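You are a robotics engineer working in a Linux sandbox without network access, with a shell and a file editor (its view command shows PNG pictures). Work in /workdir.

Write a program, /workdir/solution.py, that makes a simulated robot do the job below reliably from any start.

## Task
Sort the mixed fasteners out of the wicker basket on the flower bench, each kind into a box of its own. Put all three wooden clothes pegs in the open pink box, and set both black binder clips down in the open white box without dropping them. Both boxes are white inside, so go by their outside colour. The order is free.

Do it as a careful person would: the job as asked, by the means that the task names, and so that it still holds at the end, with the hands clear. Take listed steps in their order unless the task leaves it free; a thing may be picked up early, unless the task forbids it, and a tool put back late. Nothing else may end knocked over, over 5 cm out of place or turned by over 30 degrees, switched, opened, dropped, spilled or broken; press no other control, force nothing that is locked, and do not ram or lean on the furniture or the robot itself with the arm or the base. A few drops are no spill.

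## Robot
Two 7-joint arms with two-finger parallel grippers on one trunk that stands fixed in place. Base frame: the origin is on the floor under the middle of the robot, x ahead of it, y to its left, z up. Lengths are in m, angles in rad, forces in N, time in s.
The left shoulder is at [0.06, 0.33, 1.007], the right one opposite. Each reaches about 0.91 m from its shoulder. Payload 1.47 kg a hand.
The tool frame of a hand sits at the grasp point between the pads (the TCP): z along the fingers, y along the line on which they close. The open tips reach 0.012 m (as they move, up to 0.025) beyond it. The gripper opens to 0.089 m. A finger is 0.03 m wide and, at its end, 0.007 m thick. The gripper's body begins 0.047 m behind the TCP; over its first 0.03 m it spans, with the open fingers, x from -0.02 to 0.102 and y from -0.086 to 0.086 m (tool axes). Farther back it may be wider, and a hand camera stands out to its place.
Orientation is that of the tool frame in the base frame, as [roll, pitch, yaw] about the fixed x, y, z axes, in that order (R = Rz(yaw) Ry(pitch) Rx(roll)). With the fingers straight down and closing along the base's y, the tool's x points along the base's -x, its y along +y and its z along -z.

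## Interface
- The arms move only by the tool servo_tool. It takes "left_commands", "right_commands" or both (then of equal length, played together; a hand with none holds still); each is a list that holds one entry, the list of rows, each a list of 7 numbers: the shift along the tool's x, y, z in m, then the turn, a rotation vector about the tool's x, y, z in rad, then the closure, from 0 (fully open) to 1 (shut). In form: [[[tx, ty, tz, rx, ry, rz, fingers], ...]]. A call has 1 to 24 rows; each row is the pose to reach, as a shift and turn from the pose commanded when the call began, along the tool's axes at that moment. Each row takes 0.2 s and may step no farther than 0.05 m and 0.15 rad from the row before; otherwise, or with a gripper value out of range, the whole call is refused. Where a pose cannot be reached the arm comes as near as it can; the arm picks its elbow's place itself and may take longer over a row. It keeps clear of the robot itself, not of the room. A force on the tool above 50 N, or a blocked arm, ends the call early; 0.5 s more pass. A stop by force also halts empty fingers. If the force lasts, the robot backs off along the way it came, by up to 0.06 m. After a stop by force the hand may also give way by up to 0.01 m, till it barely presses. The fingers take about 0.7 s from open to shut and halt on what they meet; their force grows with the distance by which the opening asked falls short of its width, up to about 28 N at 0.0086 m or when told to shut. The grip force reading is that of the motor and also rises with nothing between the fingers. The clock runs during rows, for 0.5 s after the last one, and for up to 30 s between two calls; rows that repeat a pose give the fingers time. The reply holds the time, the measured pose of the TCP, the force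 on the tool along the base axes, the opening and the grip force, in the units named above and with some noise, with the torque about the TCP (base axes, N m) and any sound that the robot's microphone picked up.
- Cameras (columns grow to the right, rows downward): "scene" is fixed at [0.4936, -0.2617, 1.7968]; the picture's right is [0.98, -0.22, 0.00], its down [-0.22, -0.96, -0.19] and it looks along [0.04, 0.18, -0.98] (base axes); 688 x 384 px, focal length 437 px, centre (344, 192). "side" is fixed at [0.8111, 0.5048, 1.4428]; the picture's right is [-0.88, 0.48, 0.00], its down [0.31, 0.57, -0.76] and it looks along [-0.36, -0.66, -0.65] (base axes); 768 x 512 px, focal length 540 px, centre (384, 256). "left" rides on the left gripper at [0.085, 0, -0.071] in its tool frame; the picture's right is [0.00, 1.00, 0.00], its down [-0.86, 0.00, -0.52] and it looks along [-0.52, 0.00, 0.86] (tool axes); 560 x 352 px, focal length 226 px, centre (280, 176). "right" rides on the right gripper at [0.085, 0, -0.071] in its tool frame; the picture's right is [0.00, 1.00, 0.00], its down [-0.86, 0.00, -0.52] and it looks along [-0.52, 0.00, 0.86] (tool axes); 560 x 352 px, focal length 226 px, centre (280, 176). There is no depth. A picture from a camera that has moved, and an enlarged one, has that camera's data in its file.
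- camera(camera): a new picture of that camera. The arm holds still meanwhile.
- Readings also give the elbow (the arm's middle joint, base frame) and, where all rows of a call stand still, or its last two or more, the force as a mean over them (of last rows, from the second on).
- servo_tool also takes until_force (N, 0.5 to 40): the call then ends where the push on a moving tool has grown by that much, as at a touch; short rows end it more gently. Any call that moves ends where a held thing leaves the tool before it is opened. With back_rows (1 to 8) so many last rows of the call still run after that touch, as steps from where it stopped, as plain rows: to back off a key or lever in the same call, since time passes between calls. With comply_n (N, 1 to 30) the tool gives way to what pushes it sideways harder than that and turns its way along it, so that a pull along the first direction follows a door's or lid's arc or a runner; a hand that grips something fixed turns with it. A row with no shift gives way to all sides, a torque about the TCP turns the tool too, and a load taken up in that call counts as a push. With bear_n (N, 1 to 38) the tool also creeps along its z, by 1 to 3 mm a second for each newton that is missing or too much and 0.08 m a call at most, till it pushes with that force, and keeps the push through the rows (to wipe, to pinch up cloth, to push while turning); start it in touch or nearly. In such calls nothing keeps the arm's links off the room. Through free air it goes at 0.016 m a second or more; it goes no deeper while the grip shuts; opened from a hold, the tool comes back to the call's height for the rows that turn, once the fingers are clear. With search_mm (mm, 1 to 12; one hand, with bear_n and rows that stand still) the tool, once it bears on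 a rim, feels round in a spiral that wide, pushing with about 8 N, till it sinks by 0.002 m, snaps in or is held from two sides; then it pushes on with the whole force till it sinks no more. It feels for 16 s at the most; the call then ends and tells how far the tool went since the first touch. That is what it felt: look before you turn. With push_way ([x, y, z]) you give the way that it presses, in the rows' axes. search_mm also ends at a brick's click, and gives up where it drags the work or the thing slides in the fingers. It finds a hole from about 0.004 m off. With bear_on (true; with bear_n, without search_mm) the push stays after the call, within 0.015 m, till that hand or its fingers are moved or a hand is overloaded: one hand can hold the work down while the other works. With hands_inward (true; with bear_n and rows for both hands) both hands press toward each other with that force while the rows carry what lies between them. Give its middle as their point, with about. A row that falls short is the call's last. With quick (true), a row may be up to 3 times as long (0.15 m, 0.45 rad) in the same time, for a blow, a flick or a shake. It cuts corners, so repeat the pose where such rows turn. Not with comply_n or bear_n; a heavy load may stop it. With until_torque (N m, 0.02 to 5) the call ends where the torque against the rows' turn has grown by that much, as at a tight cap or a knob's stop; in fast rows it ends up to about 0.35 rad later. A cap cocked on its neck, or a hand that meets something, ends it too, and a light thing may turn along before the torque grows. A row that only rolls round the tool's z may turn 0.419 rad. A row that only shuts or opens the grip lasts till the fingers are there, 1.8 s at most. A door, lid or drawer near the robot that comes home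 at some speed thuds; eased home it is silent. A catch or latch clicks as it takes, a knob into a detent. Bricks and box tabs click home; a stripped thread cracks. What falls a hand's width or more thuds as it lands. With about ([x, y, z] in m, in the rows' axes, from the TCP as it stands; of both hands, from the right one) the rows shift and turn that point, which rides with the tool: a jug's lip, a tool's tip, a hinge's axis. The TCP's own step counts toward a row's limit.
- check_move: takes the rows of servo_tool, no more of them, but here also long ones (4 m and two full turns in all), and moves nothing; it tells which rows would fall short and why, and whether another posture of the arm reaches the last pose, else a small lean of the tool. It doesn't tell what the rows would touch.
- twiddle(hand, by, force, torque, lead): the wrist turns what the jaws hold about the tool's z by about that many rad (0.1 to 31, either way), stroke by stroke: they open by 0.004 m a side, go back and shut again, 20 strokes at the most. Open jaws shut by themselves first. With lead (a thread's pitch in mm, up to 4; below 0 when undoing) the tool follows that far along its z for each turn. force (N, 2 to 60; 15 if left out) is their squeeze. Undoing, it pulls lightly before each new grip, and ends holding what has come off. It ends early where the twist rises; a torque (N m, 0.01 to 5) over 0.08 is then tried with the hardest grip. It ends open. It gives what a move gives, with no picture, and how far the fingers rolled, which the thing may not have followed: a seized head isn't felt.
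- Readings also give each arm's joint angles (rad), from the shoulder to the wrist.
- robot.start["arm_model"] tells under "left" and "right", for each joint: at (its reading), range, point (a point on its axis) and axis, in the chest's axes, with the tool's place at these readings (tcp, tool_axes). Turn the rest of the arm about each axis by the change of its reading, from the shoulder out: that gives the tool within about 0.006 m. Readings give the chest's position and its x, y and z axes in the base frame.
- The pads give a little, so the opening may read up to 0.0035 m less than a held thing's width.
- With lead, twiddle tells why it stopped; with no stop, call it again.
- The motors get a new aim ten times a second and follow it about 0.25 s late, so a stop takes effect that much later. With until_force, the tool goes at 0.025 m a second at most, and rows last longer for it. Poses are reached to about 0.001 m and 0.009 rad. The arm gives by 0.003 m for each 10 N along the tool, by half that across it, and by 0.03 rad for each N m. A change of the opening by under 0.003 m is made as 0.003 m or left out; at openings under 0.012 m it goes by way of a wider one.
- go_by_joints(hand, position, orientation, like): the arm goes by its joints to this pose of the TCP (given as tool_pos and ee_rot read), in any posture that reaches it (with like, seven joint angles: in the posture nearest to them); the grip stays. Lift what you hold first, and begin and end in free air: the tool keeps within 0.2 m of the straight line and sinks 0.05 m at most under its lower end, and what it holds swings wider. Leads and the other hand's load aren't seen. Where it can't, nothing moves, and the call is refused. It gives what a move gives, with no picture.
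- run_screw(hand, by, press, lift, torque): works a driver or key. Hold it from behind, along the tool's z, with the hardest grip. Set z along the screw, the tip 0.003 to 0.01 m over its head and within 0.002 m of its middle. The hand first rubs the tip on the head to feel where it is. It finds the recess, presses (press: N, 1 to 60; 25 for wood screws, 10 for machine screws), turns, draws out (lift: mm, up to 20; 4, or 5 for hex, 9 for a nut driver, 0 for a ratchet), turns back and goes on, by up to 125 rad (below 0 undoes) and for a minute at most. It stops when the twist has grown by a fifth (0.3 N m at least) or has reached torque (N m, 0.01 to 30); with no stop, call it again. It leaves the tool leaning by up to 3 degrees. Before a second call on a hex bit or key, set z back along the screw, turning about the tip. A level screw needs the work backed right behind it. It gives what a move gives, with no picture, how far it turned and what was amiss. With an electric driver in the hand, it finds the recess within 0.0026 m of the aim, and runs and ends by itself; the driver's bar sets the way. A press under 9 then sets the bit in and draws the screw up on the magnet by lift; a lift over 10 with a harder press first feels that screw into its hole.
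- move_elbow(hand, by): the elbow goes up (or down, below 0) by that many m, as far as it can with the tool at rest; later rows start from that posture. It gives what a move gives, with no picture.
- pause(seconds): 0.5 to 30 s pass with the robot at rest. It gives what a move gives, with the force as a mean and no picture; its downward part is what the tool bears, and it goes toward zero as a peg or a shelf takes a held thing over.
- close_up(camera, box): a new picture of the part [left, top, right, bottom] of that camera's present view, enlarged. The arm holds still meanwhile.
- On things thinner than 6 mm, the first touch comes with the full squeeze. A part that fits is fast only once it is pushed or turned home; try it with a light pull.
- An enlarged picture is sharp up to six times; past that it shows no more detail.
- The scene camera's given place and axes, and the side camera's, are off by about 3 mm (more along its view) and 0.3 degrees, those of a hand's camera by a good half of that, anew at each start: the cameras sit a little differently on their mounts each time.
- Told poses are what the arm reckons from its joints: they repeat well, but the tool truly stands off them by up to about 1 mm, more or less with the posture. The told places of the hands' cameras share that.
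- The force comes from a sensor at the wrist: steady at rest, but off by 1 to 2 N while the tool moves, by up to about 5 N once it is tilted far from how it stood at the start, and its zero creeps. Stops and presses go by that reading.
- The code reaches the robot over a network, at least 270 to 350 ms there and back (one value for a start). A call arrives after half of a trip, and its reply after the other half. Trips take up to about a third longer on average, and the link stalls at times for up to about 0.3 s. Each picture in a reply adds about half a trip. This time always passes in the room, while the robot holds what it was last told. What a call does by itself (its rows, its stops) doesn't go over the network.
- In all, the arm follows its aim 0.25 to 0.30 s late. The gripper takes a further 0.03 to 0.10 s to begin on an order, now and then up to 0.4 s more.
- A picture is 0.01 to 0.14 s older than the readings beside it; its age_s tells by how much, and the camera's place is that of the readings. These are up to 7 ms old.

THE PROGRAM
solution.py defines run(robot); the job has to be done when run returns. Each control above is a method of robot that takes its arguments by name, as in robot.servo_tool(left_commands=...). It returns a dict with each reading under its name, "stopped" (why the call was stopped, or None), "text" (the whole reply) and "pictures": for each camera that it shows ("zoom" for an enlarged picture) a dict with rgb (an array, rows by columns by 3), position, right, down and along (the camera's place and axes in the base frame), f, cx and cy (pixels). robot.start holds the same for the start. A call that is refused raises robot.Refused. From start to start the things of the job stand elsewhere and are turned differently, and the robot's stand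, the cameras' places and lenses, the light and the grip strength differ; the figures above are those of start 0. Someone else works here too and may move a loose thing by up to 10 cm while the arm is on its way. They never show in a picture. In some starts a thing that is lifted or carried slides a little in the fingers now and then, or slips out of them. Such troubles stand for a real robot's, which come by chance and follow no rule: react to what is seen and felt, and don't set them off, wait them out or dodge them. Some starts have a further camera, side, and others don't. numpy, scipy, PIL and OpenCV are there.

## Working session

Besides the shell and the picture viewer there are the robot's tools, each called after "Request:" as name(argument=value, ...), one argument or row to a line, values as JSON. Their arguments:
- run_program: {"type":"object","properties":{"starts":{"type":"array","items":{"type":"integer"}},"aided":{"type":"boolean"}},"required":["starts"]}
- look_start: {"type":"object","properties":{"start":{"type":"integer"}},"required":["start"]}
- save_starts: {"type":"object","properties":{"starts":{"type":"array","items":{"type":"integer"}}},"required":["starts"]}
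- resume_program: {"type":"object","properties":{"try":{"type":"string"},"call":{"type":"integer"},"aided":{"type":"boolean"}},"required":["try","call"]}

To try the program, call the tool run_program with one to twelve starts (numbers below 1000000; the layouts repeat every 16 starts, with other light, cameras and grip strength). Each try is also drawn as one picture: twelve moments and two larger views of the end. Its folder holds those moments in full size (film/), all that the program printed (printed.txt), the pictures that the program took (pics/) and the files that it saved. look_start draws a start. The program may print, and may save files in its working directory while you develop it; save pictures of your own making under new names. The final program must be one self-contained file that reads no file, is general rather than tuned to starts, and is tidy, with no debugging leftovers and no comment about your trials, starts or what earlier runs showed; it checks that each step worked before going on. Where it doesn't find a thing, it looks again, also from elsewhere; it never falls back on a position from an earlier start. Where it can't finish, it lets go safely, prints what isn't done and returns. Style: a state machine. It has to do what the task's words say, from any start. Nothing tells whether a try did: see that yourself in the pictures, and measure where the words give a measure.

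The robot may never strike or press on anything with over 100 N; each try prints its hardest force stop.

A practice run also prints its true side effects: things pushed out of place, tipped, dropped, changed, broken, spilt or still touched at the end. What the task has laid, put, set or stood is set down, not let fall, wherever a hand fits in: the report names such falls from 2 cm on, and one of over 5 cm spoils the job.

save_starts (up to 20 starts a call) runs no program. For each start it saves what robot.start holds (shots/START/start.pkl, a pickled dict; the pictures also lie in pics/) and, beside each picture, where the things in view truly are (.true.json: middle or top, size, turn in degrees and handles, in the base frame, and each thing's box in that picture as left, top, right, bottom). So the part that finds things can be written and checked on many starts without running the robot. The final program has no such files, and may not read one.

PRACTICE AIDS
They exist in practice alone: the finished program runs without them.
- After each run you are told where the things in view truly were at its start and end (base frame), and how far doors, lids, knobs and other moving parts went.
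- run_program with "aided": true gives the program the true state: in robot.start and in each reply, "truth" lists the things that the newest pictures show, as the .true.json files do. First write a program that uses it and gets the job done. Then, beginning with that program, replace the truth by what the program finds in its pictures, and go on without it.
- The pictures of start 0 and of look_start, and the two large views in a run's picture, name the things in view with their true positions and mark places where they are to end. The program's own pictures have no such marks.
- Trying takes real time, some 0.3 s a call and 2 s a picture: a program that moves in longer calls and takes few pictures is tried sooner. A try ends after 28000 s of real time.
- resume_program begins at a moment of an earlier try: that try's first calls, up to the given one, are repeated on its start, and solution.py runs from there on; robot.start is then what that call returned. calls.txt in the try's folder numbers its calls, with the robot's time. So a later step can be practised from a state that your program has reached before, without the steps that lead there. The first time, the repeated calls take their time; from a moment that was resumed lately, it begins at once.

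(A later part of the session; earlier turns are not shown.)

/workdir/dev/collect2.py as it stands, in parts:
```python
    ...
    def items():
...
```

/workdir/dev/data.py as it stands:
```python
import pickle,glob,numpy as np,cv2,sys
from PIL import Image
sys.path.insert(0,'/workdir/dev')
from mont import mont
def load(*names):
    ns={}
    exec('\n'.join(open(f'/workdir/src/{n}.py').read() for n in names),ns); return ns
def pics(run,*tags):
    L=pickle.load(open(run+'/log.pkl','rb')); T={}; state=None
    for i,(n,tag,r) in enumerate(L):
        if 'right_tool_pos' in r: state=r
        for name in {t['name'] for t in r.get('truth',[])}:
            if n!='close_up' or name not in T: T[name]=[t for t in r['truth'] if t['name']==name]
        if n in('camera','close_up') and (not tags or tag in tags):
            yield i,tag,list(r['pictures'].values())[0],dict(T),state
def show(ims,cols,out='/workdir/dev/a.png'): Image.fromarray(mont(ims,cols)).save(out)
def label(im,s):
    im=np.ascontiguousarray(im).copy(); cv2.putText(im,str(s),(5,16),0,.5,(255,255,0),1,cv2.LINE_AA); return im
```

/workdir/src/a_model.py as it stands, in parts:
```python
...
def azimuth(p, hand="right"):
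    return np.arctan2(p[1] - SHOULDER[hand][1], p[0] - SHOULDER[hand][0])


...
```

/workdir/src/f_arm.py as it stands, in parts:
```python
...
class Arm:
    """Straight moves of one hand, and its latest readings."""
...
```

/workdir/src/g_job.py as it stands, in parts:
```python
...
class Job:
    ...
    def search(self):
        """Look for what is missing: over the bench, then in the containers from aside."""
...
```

```bash
cd /workdir/dev; python3 - <<'E'
from un import *
import re
from collections import Counter
for r in sorted(glob.glob('/workdir/runs/01[3-8]*')):
    L=pickle.load(open(r+'/log.pkl','rb'))
    for i,(n,t,x) in enumerate(L):
        m=re.search(r'out of reach[^\n]*',x.get('text',''))
        if m and '205' not in r:
            p=Arm(types.SimpleNamespace(start=x),'right').pose
            print(r[-9:],i,t,p.p,np.degrees(p.angles).round(),'az',round(np.degrees(azimuth(p.p))),x['right_joint angles'],m.group(0)[50:150])
print({k:v for k,v in L[0][2]['arm_model']['right'].items()} if isinstance(L[0][2]['arm_model']['right'],dict) else L[0][2]['arm_model']['right'])
E
```

```text
4_start48 155 search [0.3854 0.2351 0.9986] [ 0. 28.  0.] az 60 [0.569, 0.639, 0.915, 1.388, -1.007, 1.342, 1.6] w 20 (row 20: the arm would meet the other arm; short by 0.029 m and 0.0 rad)
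4_start48 158 search [0.3865 0.2352 0.9985] [ 0. 28.  0.] az 60 [0.569, 0.641, 0.913, 1.384, -1.007, 1.342, 1.599] w 1 (row 1: the arm would meet the other arm; short by 0.035 m and 0.0 rad)
4_start48 161 search [0.3885 0.236  0.9985] [ 0. 28.  0.] az 60 [0.574, 0.646, 0.909, 1.375, -1.009, 1.344, 1.593] w 1 (row 1: the arm would meet the other arm; short by 0.037 m and 0.0 rad)
5_start61 191 search [0.3876 0.2344 0.9972] [ 0. 28.  0.] az 60 [0.506, 0.696, 1.033, 1.382, -1.091, 1.393, 1.623] w 20 (row 20: the arm would meet the other arm; short by 0.03 m and 0.0 rad)
5_start61 194 search [0.389  0.236  0.9971] [ 0. 28.  0.] az 60 [0.515, 0.703, 1.03, 1.37, -1.094, 1.396, 1.62] w 1 (row 1: the arm would meet the other arm; short by 0.032 m and 0.0 rad)
5_start61 197 search [0.4933 0.2867 0.9969] [-0. 28.  0.] az 55 [1.114, 1.042, -0.099, 0.497, -0.347, 1.37, 1.107] w 4 (row 4: the arm is stretched; short by 0.04 m and 0.0 rad)
6_start66 176 search [0.5491 0.2551 0.9961] [ 0. 28. -0.] az 50 [-2.021, -1.175, 2.368, 0.347, 0.326, 1.396, 0.881] w 3 (row 3: the arm is stretched; short by 0.038 m and 0.0 rad)
6_start66 179 search [0.4474 0.3    0.9972] [-0. 28.  0.] az 58 [-1.696, -1.035, 2.286, 0.7, 0.304, 1.314, 0.986] w 4 (row 4: the arm would meet the other arm; short by 0.028 m and 0.0 rad)
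6_start66 182 search [0.4617 0.3025 0.9964] [-0. 28.  0.] az 58 [-1.868, -1.168, 2.327, 0.36, 0.33, 1.454, 1.009] w 1 (row 1: the arm is stretched; short by 0.026 m and 0.0 rad)
6_start67 165 search [0.4471 0.1996 0.9981] [-0. 28.  0.] az 54 [-1.641, -0.496, 2.574, 1.494, -0.187, 0.962, 1.114] w 1 (row 1: the arm would meet the other arm; short by 0.01 m and 0.0 rad)
6_start67 171 search [0.5498 0.2553 0.9972] [ 0. 28.  0.] az 50 [-2.075, -1.168, 2.658, 0.305, 0.052, 1.401, 0.932] w 3 (row 3: the arm is stretched; short by 0.037 m and 0.0 rad)
6_start67 174 search [0.5097 0.2721 0.9964] [ 0. 28.  0.] az 53 [-1.899, -0.984, 2.608, 0.681, 0.031, 1.257, 0.984] w 2 (row 2: the arm would meet the other arm; short by 0.026 m and 0.0 rad)
6_start67 194 search [0.3872 0.1849 0.9894] [-0. 26. -0.] az 58 [-1.009, -0.759, 1.805, 1.669, 0.426, 0.997, 0.803] w 12 (row 12: the arm would meet the other arm; short by 0.007 m and 0.0 rad)
6_start67 197 search [0.3865 0.185  0.9892] [-0. 26.  0.] az 58 [-1.005, -0.757, 1.803, 1.672, 0.426, 0.993, 0.801] w 1 (row 1: the arm would meet the other arm; short by 0.034 m and 0.035 rad)
6_start67 200 search [0.3865 0.185  0.9892] [-0. 26.  0.] az 58 [-1.005, -0.757, 1.803, 1.672, 0.426, 0.993, 0.801] w 1 (row 1: the arm would meet the other arm; short by 0.036 m and 0.0 rad)
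6_start67 203 search [0.3865 0.185  0.9892] [-0. 26.  0.] az 58 [-1.005, -0.757, 1.803, 1.672, 0.426, 0.993, 0.801] w 1 (row 1: the arm would meet the other arm; short by 0.031 m and 0.017 rad)
6_start67 206 search [0.3865 0.185  0.9892] [-0. 26.  0.] az 58 [-1.005, -0.757, 1.803, 1.672, 0.426, 0.993, 0.801] w 1 (row 1: the arm would meet the other arm; short by 0.038 m and 0.0 rad)
6_start67 209 search [0.3878 0.1853 0.9893] [-0. 26.  0.] az 58 [-1.011, -0.759, 1.806, 1.669, 0.428, 0.993, 0.799] w 1 (row 1: the arm would meet the other arm; short by 0.034 m and 0.0 rad)
6_start68 176 search [0.4992 0.2834 0.9947] [ 0. 28. -0.] az 54 [0.918, 1.168, 0.972, 0.393, -1.342, 1.567, 1.199] w 5 (row 5: the arm is stretched; short by 0.034 m and 0.0 rad)
6_start68 179 search [0.4986 0.284  0.9955] [ 0. 28. -0.] az 54 [0.916, 1.164, 0.972, 0.4, -1.342, 1.566, 1.203] w 1 (row 1: the arm is stretched; short by 0.029 m and 0.0 rad)
6_start68 182 search [0.4359 0.3097 0.9955] [-0. 28. -0.] az 60 [0.965, 1.096, 0.88, 0.527, -1.243, 1.574, 1.339] w 2 (row 2: the arm would meet the other arm; short by 0.008 m and 0.0 rad)
_start200 38 carry [0.4734 0.2275 0.9449] [-40.  15.   0.] az 53 [1.112, 1.101, -0.372, 0.45, 0.07, 1.63, 1.632] w 19 (row 19: the arm is stretched; short by 0.01 m and 0.122 rad)
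_start200 39 carry [0.4727 0.2279 0.9396] [-41.  15.   0.] az 54 [1.115, 1.103, -0.374, 0.464, 0.072, 1.621, 1.651] w 1 (row 1: the arm is stretched; short by 0.026 m and 0.105 rad)
_start200 68 carry [0.4944 0.2174 0.9443] [-39.  -5.   0.] az 52 [0.92, 1.124, -0.26, 0.38, 0.318, 1.653, 1.513] w 5 (row 5: the arm is stretched; short by 0.004 m and 0.07 rad)
_start200 69 carry [0.4944 0.2175 0.9438] [-37.  -5.   0.] az 52 [0.918, 1.107, -0.225, 0.412, 0.286, 1.635, 1.482] w 1 (row 1: the arm is stretched; short by 0.005 m and 0.087 rad)
_start200 100 carry [0.4707 0.2401 0.9309] [109.   0.  -0.] az 54 [0.922, 1.141, 0.129, 0.377, -0.117, 1.623, -0.925] w 2 (row 2: the arm is stretched; short by 0.015 m and 0.0 rad)
_start200 101 carry [0.4696 0.2387 0.9383] [109.   0.  -0.] az 54 [0.923, 1.143, 0.129, 0.351, -0.117, 1.646, -0.927] w 1 (row 1: the arm is stretched; short by 0.007 m and 0.0 rad)
_start200 205 drag [0.4838 0.2179 0.9521] [-25.  -3.   0.] az 52 [-2.068, -1.175, 2.108, 0.396, 0.977, 1.759, 1.176] w 15 (row 15: the arm is stretched; short by 0.004 m and 0.105 rad)
_start200 213 drag [0.4885 0.2201 0.9503] [-36.  -6.   0.] az 52 [-2.208, -1.063, 2.894, 0.475, 0.319, 1.618, 1.463] w 17 (row 17: joint 3 at its end (1 is at the shoulder); short by 0.004 m and 0.105 rad)
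_start200 234 drag [0.4845 0.2181 0.9514] [-28.  -3.   0.] az 52 [0.853, 1.045, 0.145, 0.492, -0.066, 1.614, 1.414] w 15 (row 15: the arm is stretched; short by 0.004 m and 0.052 rad)
_start200 266 drag [0.4844 0.2186 0.9516] [-25.  -2.   0.] az 52 [0.993, 1.143, -0.571, 0.349, 0.557, 1.71, 1.251] w 15 (row 15: the arm is stretched; short by 0.005 m and 0.105 rad)
_start200 342 search [0.3771 0.2684 0.9976] [ 0. 28. -0.] az 62 [1.95, 1.194, -1.58, 1.203, 0.895, 1.347, 0.733] w 21 (row 21: the arm would meet the other arm; short by 0.034 m and 0.0 rad)
_start200 345 search [0.377  0.2685 0.9975] [ 0. 28. -0.] az 62 [1.95, 1.194, -1.58, 1.203, 0.895, 1.347, 0.733] w 1 (row 1: the arm would meet the other arm; short by 0.031 m and 0.0 rad)
_start200 348 search [0.377  0.2685 0.9975] [ 0. 28. -0.] az 62 [1.95, 1.194, -1.58, 1.203, 0.895, 1.347, 0.733] w 1 (row 1: the arm would meet the other arm; short by 0.039 m and 0.0 rad)
_start201 36 carry [0.5726 0.1567 0.945 ] [126.  15.  -0.] az 44 [0.632, 1.121, 0.171, 0.407, 0.11, 1.599, -1.492] w 6 (row 6: the arm is stretched; short by 0.029 m and 0.122 rad)
_start201 37 carry [0.5727 0.1569 0.9435] [126.  15.  -0.] az 44 [0.632, 1.119, 0.169, 0.414, 0.11, 1.593, -1.494] w 1 (row 1: the arm is stretched; short by 0.02 m and 0.052 rad)
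_start201 50 carry [0.5297 0.1871 0.9452] [-63.  -0.   0.] az 48 [0.902, 1.136, -0.391, 0.361, 0.36, 1.665, 1.866] w 21 (row 21: the arm is stretched; short by 0.006 m and 0.052 rad)
_start201 53 carry [0.5292 0.191  0.9371] [-66.  -0.   0.] az 48 [0.899, 1.141, -0.326, 0.37, 0.297, 1.644, 1.936] w 2 (row 2: the arm is stretched; short by 0.008 m and 0.0 rad)
_start201 114 carry [0.5286 0.1826 0.9306] [-61.   5.   0.] az 48 [0.887, 1.119, -0.127, 0.415, 0.031, 1.639, 1.897] w 2 (row 2: the arm is stretched; short by 0.014 m and 0.0 rad)
_start201 381 search [0.3791 0.2664 0.9956] [ 0. 28. -0.] az 62 [-1.45, -0.686, 2.419, 1.276, -0.014, 1.1, 1.143] w 21 (row 21: the arm would meet the other arm; short by 0.036 m and 0.0 rad)
_start201 384 search [0.3796 0.2669 0.9956] [-0. 28. -0.] az 62 [-1.454, -0.691, 2.419, 1.267, -0.012, 1.103, 1.141] w 1 (row 1: the arm would meet the other arm; short by 0.03 m and 0.0 rad)
_start201 387 search [0.3795 0.2669 0.9955] [ 0. 28. -0.] az 62 [-1.454, -0.689, 2.419, 1.269, -0.012, 1.103, 1.141] w 1 (row 1: the arm would meet the other arm; short by 0.038 m and 0.0 rad)
_start202 132 carry [0.5038 0.2139 0.9444] [135.   5.  -0.] az 51 [0.895, 1.098, -0.185, 0.426, 0.255, 1.616, -1.534] w 21 (row 21: the arm is stretched; short by 0.003 m and 0.07 rad)
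_start202 133 carry [0.4985 0.2191 0.9244] [147.   5.  -0.] az 51 [0.894, 1.148, -0.147, 0.384, 0.225, 1.62, -1.73] w 3 (row 3: the arm is stretched; short by 0.01 m and 0.105 rad)
_start202 135 carry [0.4974 0.2186 0.9291] [147.   5.  -0.] az 51 [0.894, 1.14, -0.147, 0.387, 0.223, 1.627, -1.728] w 1 (row 1: the arm is stretched; short by 0.006 m and 0.0 rad)
_start202 136 carry [0.4971 0.2173 0.9375] [147.   5.  -1.] az 51 [0.888, 1.15, -0.14, 0.342, 0.218, 1.655, -1.723] w 1 (row 1: the arm is stretched; short by 0.008 m and 0.0 rad)
_start202 389 search [0.3835 0.2672 1.0004] [-0. 28. -0.] az 62 [1.009, 0.616, 0.321, 1.211, -0.688, 1.255, 1.457] w 21 (row 21: the arm would meet the other arm; short by 0.037 m and 0.0 rad)
_start202 392 search [0.3835 0.2673 1.0005] [-0. 28. -0.] az 62 [1.009, 0.616, 0.323, 1.211, -0.688, 1.253, 1.457] w 1 (row 1: the arm would meet the other arm; short by 0.04 m and 0.0 rad)
_start202 395 search [0.3835 0.2673 1.0005] [-0. 28. -0.] az 62 [1.009, 0.616, 0.323, 1.211, -0.688, 1.253, 1.457] w 1 (row 1: the arm would meet the other arm; short by 0.038 m and 0.0 rad)
_start203 62 carry [0.5767 0.2188 0.9448] [106.  25.  -0.] az 47 [0.646, 1.159, 0.244, 0.419, 0.169, 1.388, -1.147] w 16 (row 16: the arm is stretched; short by 0.004 m and 0.122 rad)
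_start203 63 carry [0.5758 0.2185 0.9435] [107.  25.  -0.] az 47 [0.644, 1.161, 0.248, 0.415, 0.169, 1.393, -1.164] w 1 (row 1: the arm is stretched; short by 0.009 m and 0.105 rad)
_start203 106 carry [0.6074 0.1607 0.9454] [-15.  15.   0.] az 42 [0.881, 1.216, -0.578, 0.283, 0.323, 1.534, 0.981] w 11 (row 11: the arm is stretched; short by 0.005 m and 0.052 rad)
_start203 109 carry [0.611  0.1601 0.9213] [-18.  15.   0.] az 42 [0.897, 1.211, -0.538, 0.367, 0.278, 1.478, 1.035] w 1 (row 1: the arm is stretched; short by 0.008 m and 0.0 rad)
_start203 110 carry [0.6106 0.1594 0.9256] [-18.  15.   0.] az 42 [0.887, 1.22, -0.532, 0.332, 0.274, 1.499, 1.037] w 1 (row 1: the arm is stretched; short by 0.008 m and 0.0 rad)
_start203 111 inspect [0.6095 0.1582 0.9352] [-18.  15.   0.] az 42 [0.908, 1.166, -0.517, 0.412, 0.248, 1.475, 1.031] w 1 (row 1: the arm is stretched; short by 0.01 m and 0.0 rad)
_start203 124 carry [0.5761 0.1397 0.9441] [124.   0.   0.] az 42 [0.817, 1.098, -0.356, 0.436, 0.319, 1.632, -1.492] w 6 (row 6: the arm is stretched; short by 0.028 m and 0.105 rad)
_start203 125 carry [0.5762 0.1409 0.9436] [124.   0.  -0.] az 42 [0.805, 1.127, -0.347, 0.379, 0.318, 1.653, -1.491] w 1 (row 1: the arm is stretched; short by 0.029 m and 0.105 rad)
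_start204 21 carry [0.4953 0.225  0.9463] [-31.  15.   0.] az 52 [1.0, 1.136, -0.024, 0.367, -0.234, 1.627, 1.524] w 18 (row 18: the arm is stretched; short by 0.004 m and 0.105 rad)
_start204 22 carry [0.4937 0.2246 0.944 ] [-33.  15.   0.] az 52 [1.002, 1.145, -0.026, 0.354, -0.234, 1.637, 1.546] w 1 (row 1: the arm is stretched; short by 0.007 m and 0.105 rad)
_start204 50 carry [0.5369 0.1821 0.9447] [9. 0. 0.] az 47 [0.824, 1.101, -0.014, 0.408, 0.012, 1.627, 0.66] w 12 (row 12: the arm is stretched; short by 0.012 m and 0.087 rad)
_start204 51 carry [0.5371 0.1818 0.9447] [9. 0. 0.] az 47 [0.824, 1.1, -0.014, 0.412, 0.012, 1.625, 0.667] w 1 (row 1: the arm is stretched; short by 0.016 m and 0.105 rad)
_start204 118 carry [0.5432 0.2037 0.9443] [41.  5. -2.] az 48 [0.895, 1.11, -0.211, 0.421, 0.152, 1.536, 0.093] w 13 (row 13: the arm is stretched; short by 0.007 m and 0.052 rad)
_start204 119 carry [0.5413 0.2091 0.9361] [39.  5. -1.] az 48 [0.89, 1.098, -0.152, 0.466, 0.101, 1.497, 0.147] w 1 (row 1: the arm is stretched; short by 0.008 m and 0.035 rad)
_start204 133 carry [0.5884 0.1664 0.9441] [119.  25.  -0.] az 43 [0.52, 1.164, 0.456, 0.414, 0.014, 1.515, -1.393] w 11 (row 11: the arm is stretched; short by 0.01 m and 0.157 rad)
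_start204 134 carry [0.5878 0.1659 0.9442] [120.  25.  -0.] az 43 [0.515, 1.155, 0.456, 0.428, 0.016, 1.511, -1.4] w 1 (row 1: the arm is stretched; short by 0.008 m and 0.105 rad)
_start204 380 search [0.3777 0.269  0.9978] [-0. 28. -0.] az 62 [0.86, 0.667, 0.588, 1.201, -0.857, 1.33, 1.531] w 21 (row 21: the arm would meet the other arm; short by 0.034 m and 0.0 rad)
_start204 383 search [0.3779 0.2688 0.9981] [-0. 28. -0.] az 62 [0.859, 0.665, 0.588, 1.203, -0.857, 1.328, 1.531] w 1 (row 1: the arm would meet the other arm; short by 0.031 m and 0.0 rad)
_start204 386 search [0.3779 0.2688 0.9981] [-0. 28. -0.] az 62 [0.859, 0.665, 0.588, 1.203, -0.857, 1.328, 1.531] w 1 (row 1: the arm would meet the other arm; short by 0.039 m and 0.0 rad)
{'at': [1.36502, -0.62483, -0.75032, 2.03366, -0.41085, 1.59122, -2.43369], 'range': [[-3.05433, 3.05433], [-2.02458, 2.05949], [-3.05433, 3.05433], [-0.05236, 3.15905], [-3.05433, 3.05433], [-1.65806, 3.10669], [-3.05433, 3.05433]], 'point': [[0.06, -0.33, 0.0], [0.06, -0.33, 0.0], [0.025, -0.4978, 0.2377], [0.0664, -0.4746, 0.2601], [0.3454, -0.2762, 0.3383], [0.3454, -0.2762, 0.3383], [0.4031, -0.2267, 0.2413]], 'axis': [[0.0, 0.0, 1.0], [-0.9789, 0.2043, 0.0], [-0.1195, -0.5726, 0.8111], [-0.6031, 0.6909, 0.3988], [0.7591, 0.6507, 0.0207], [-0.6508, 0.7593, -0.0005], [0.0006, -0.0002, -1.0]], 'slides': [False, False, False, False, False, False, False], 'tcp': [0.4032, -0.2268, 0.0915], 'tool_axes': [[-1.0, -0.0007, -0.0006], [-0.0007, 1.0, -0.0002], [0.0006, -0.0002, -1.0]]}
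```

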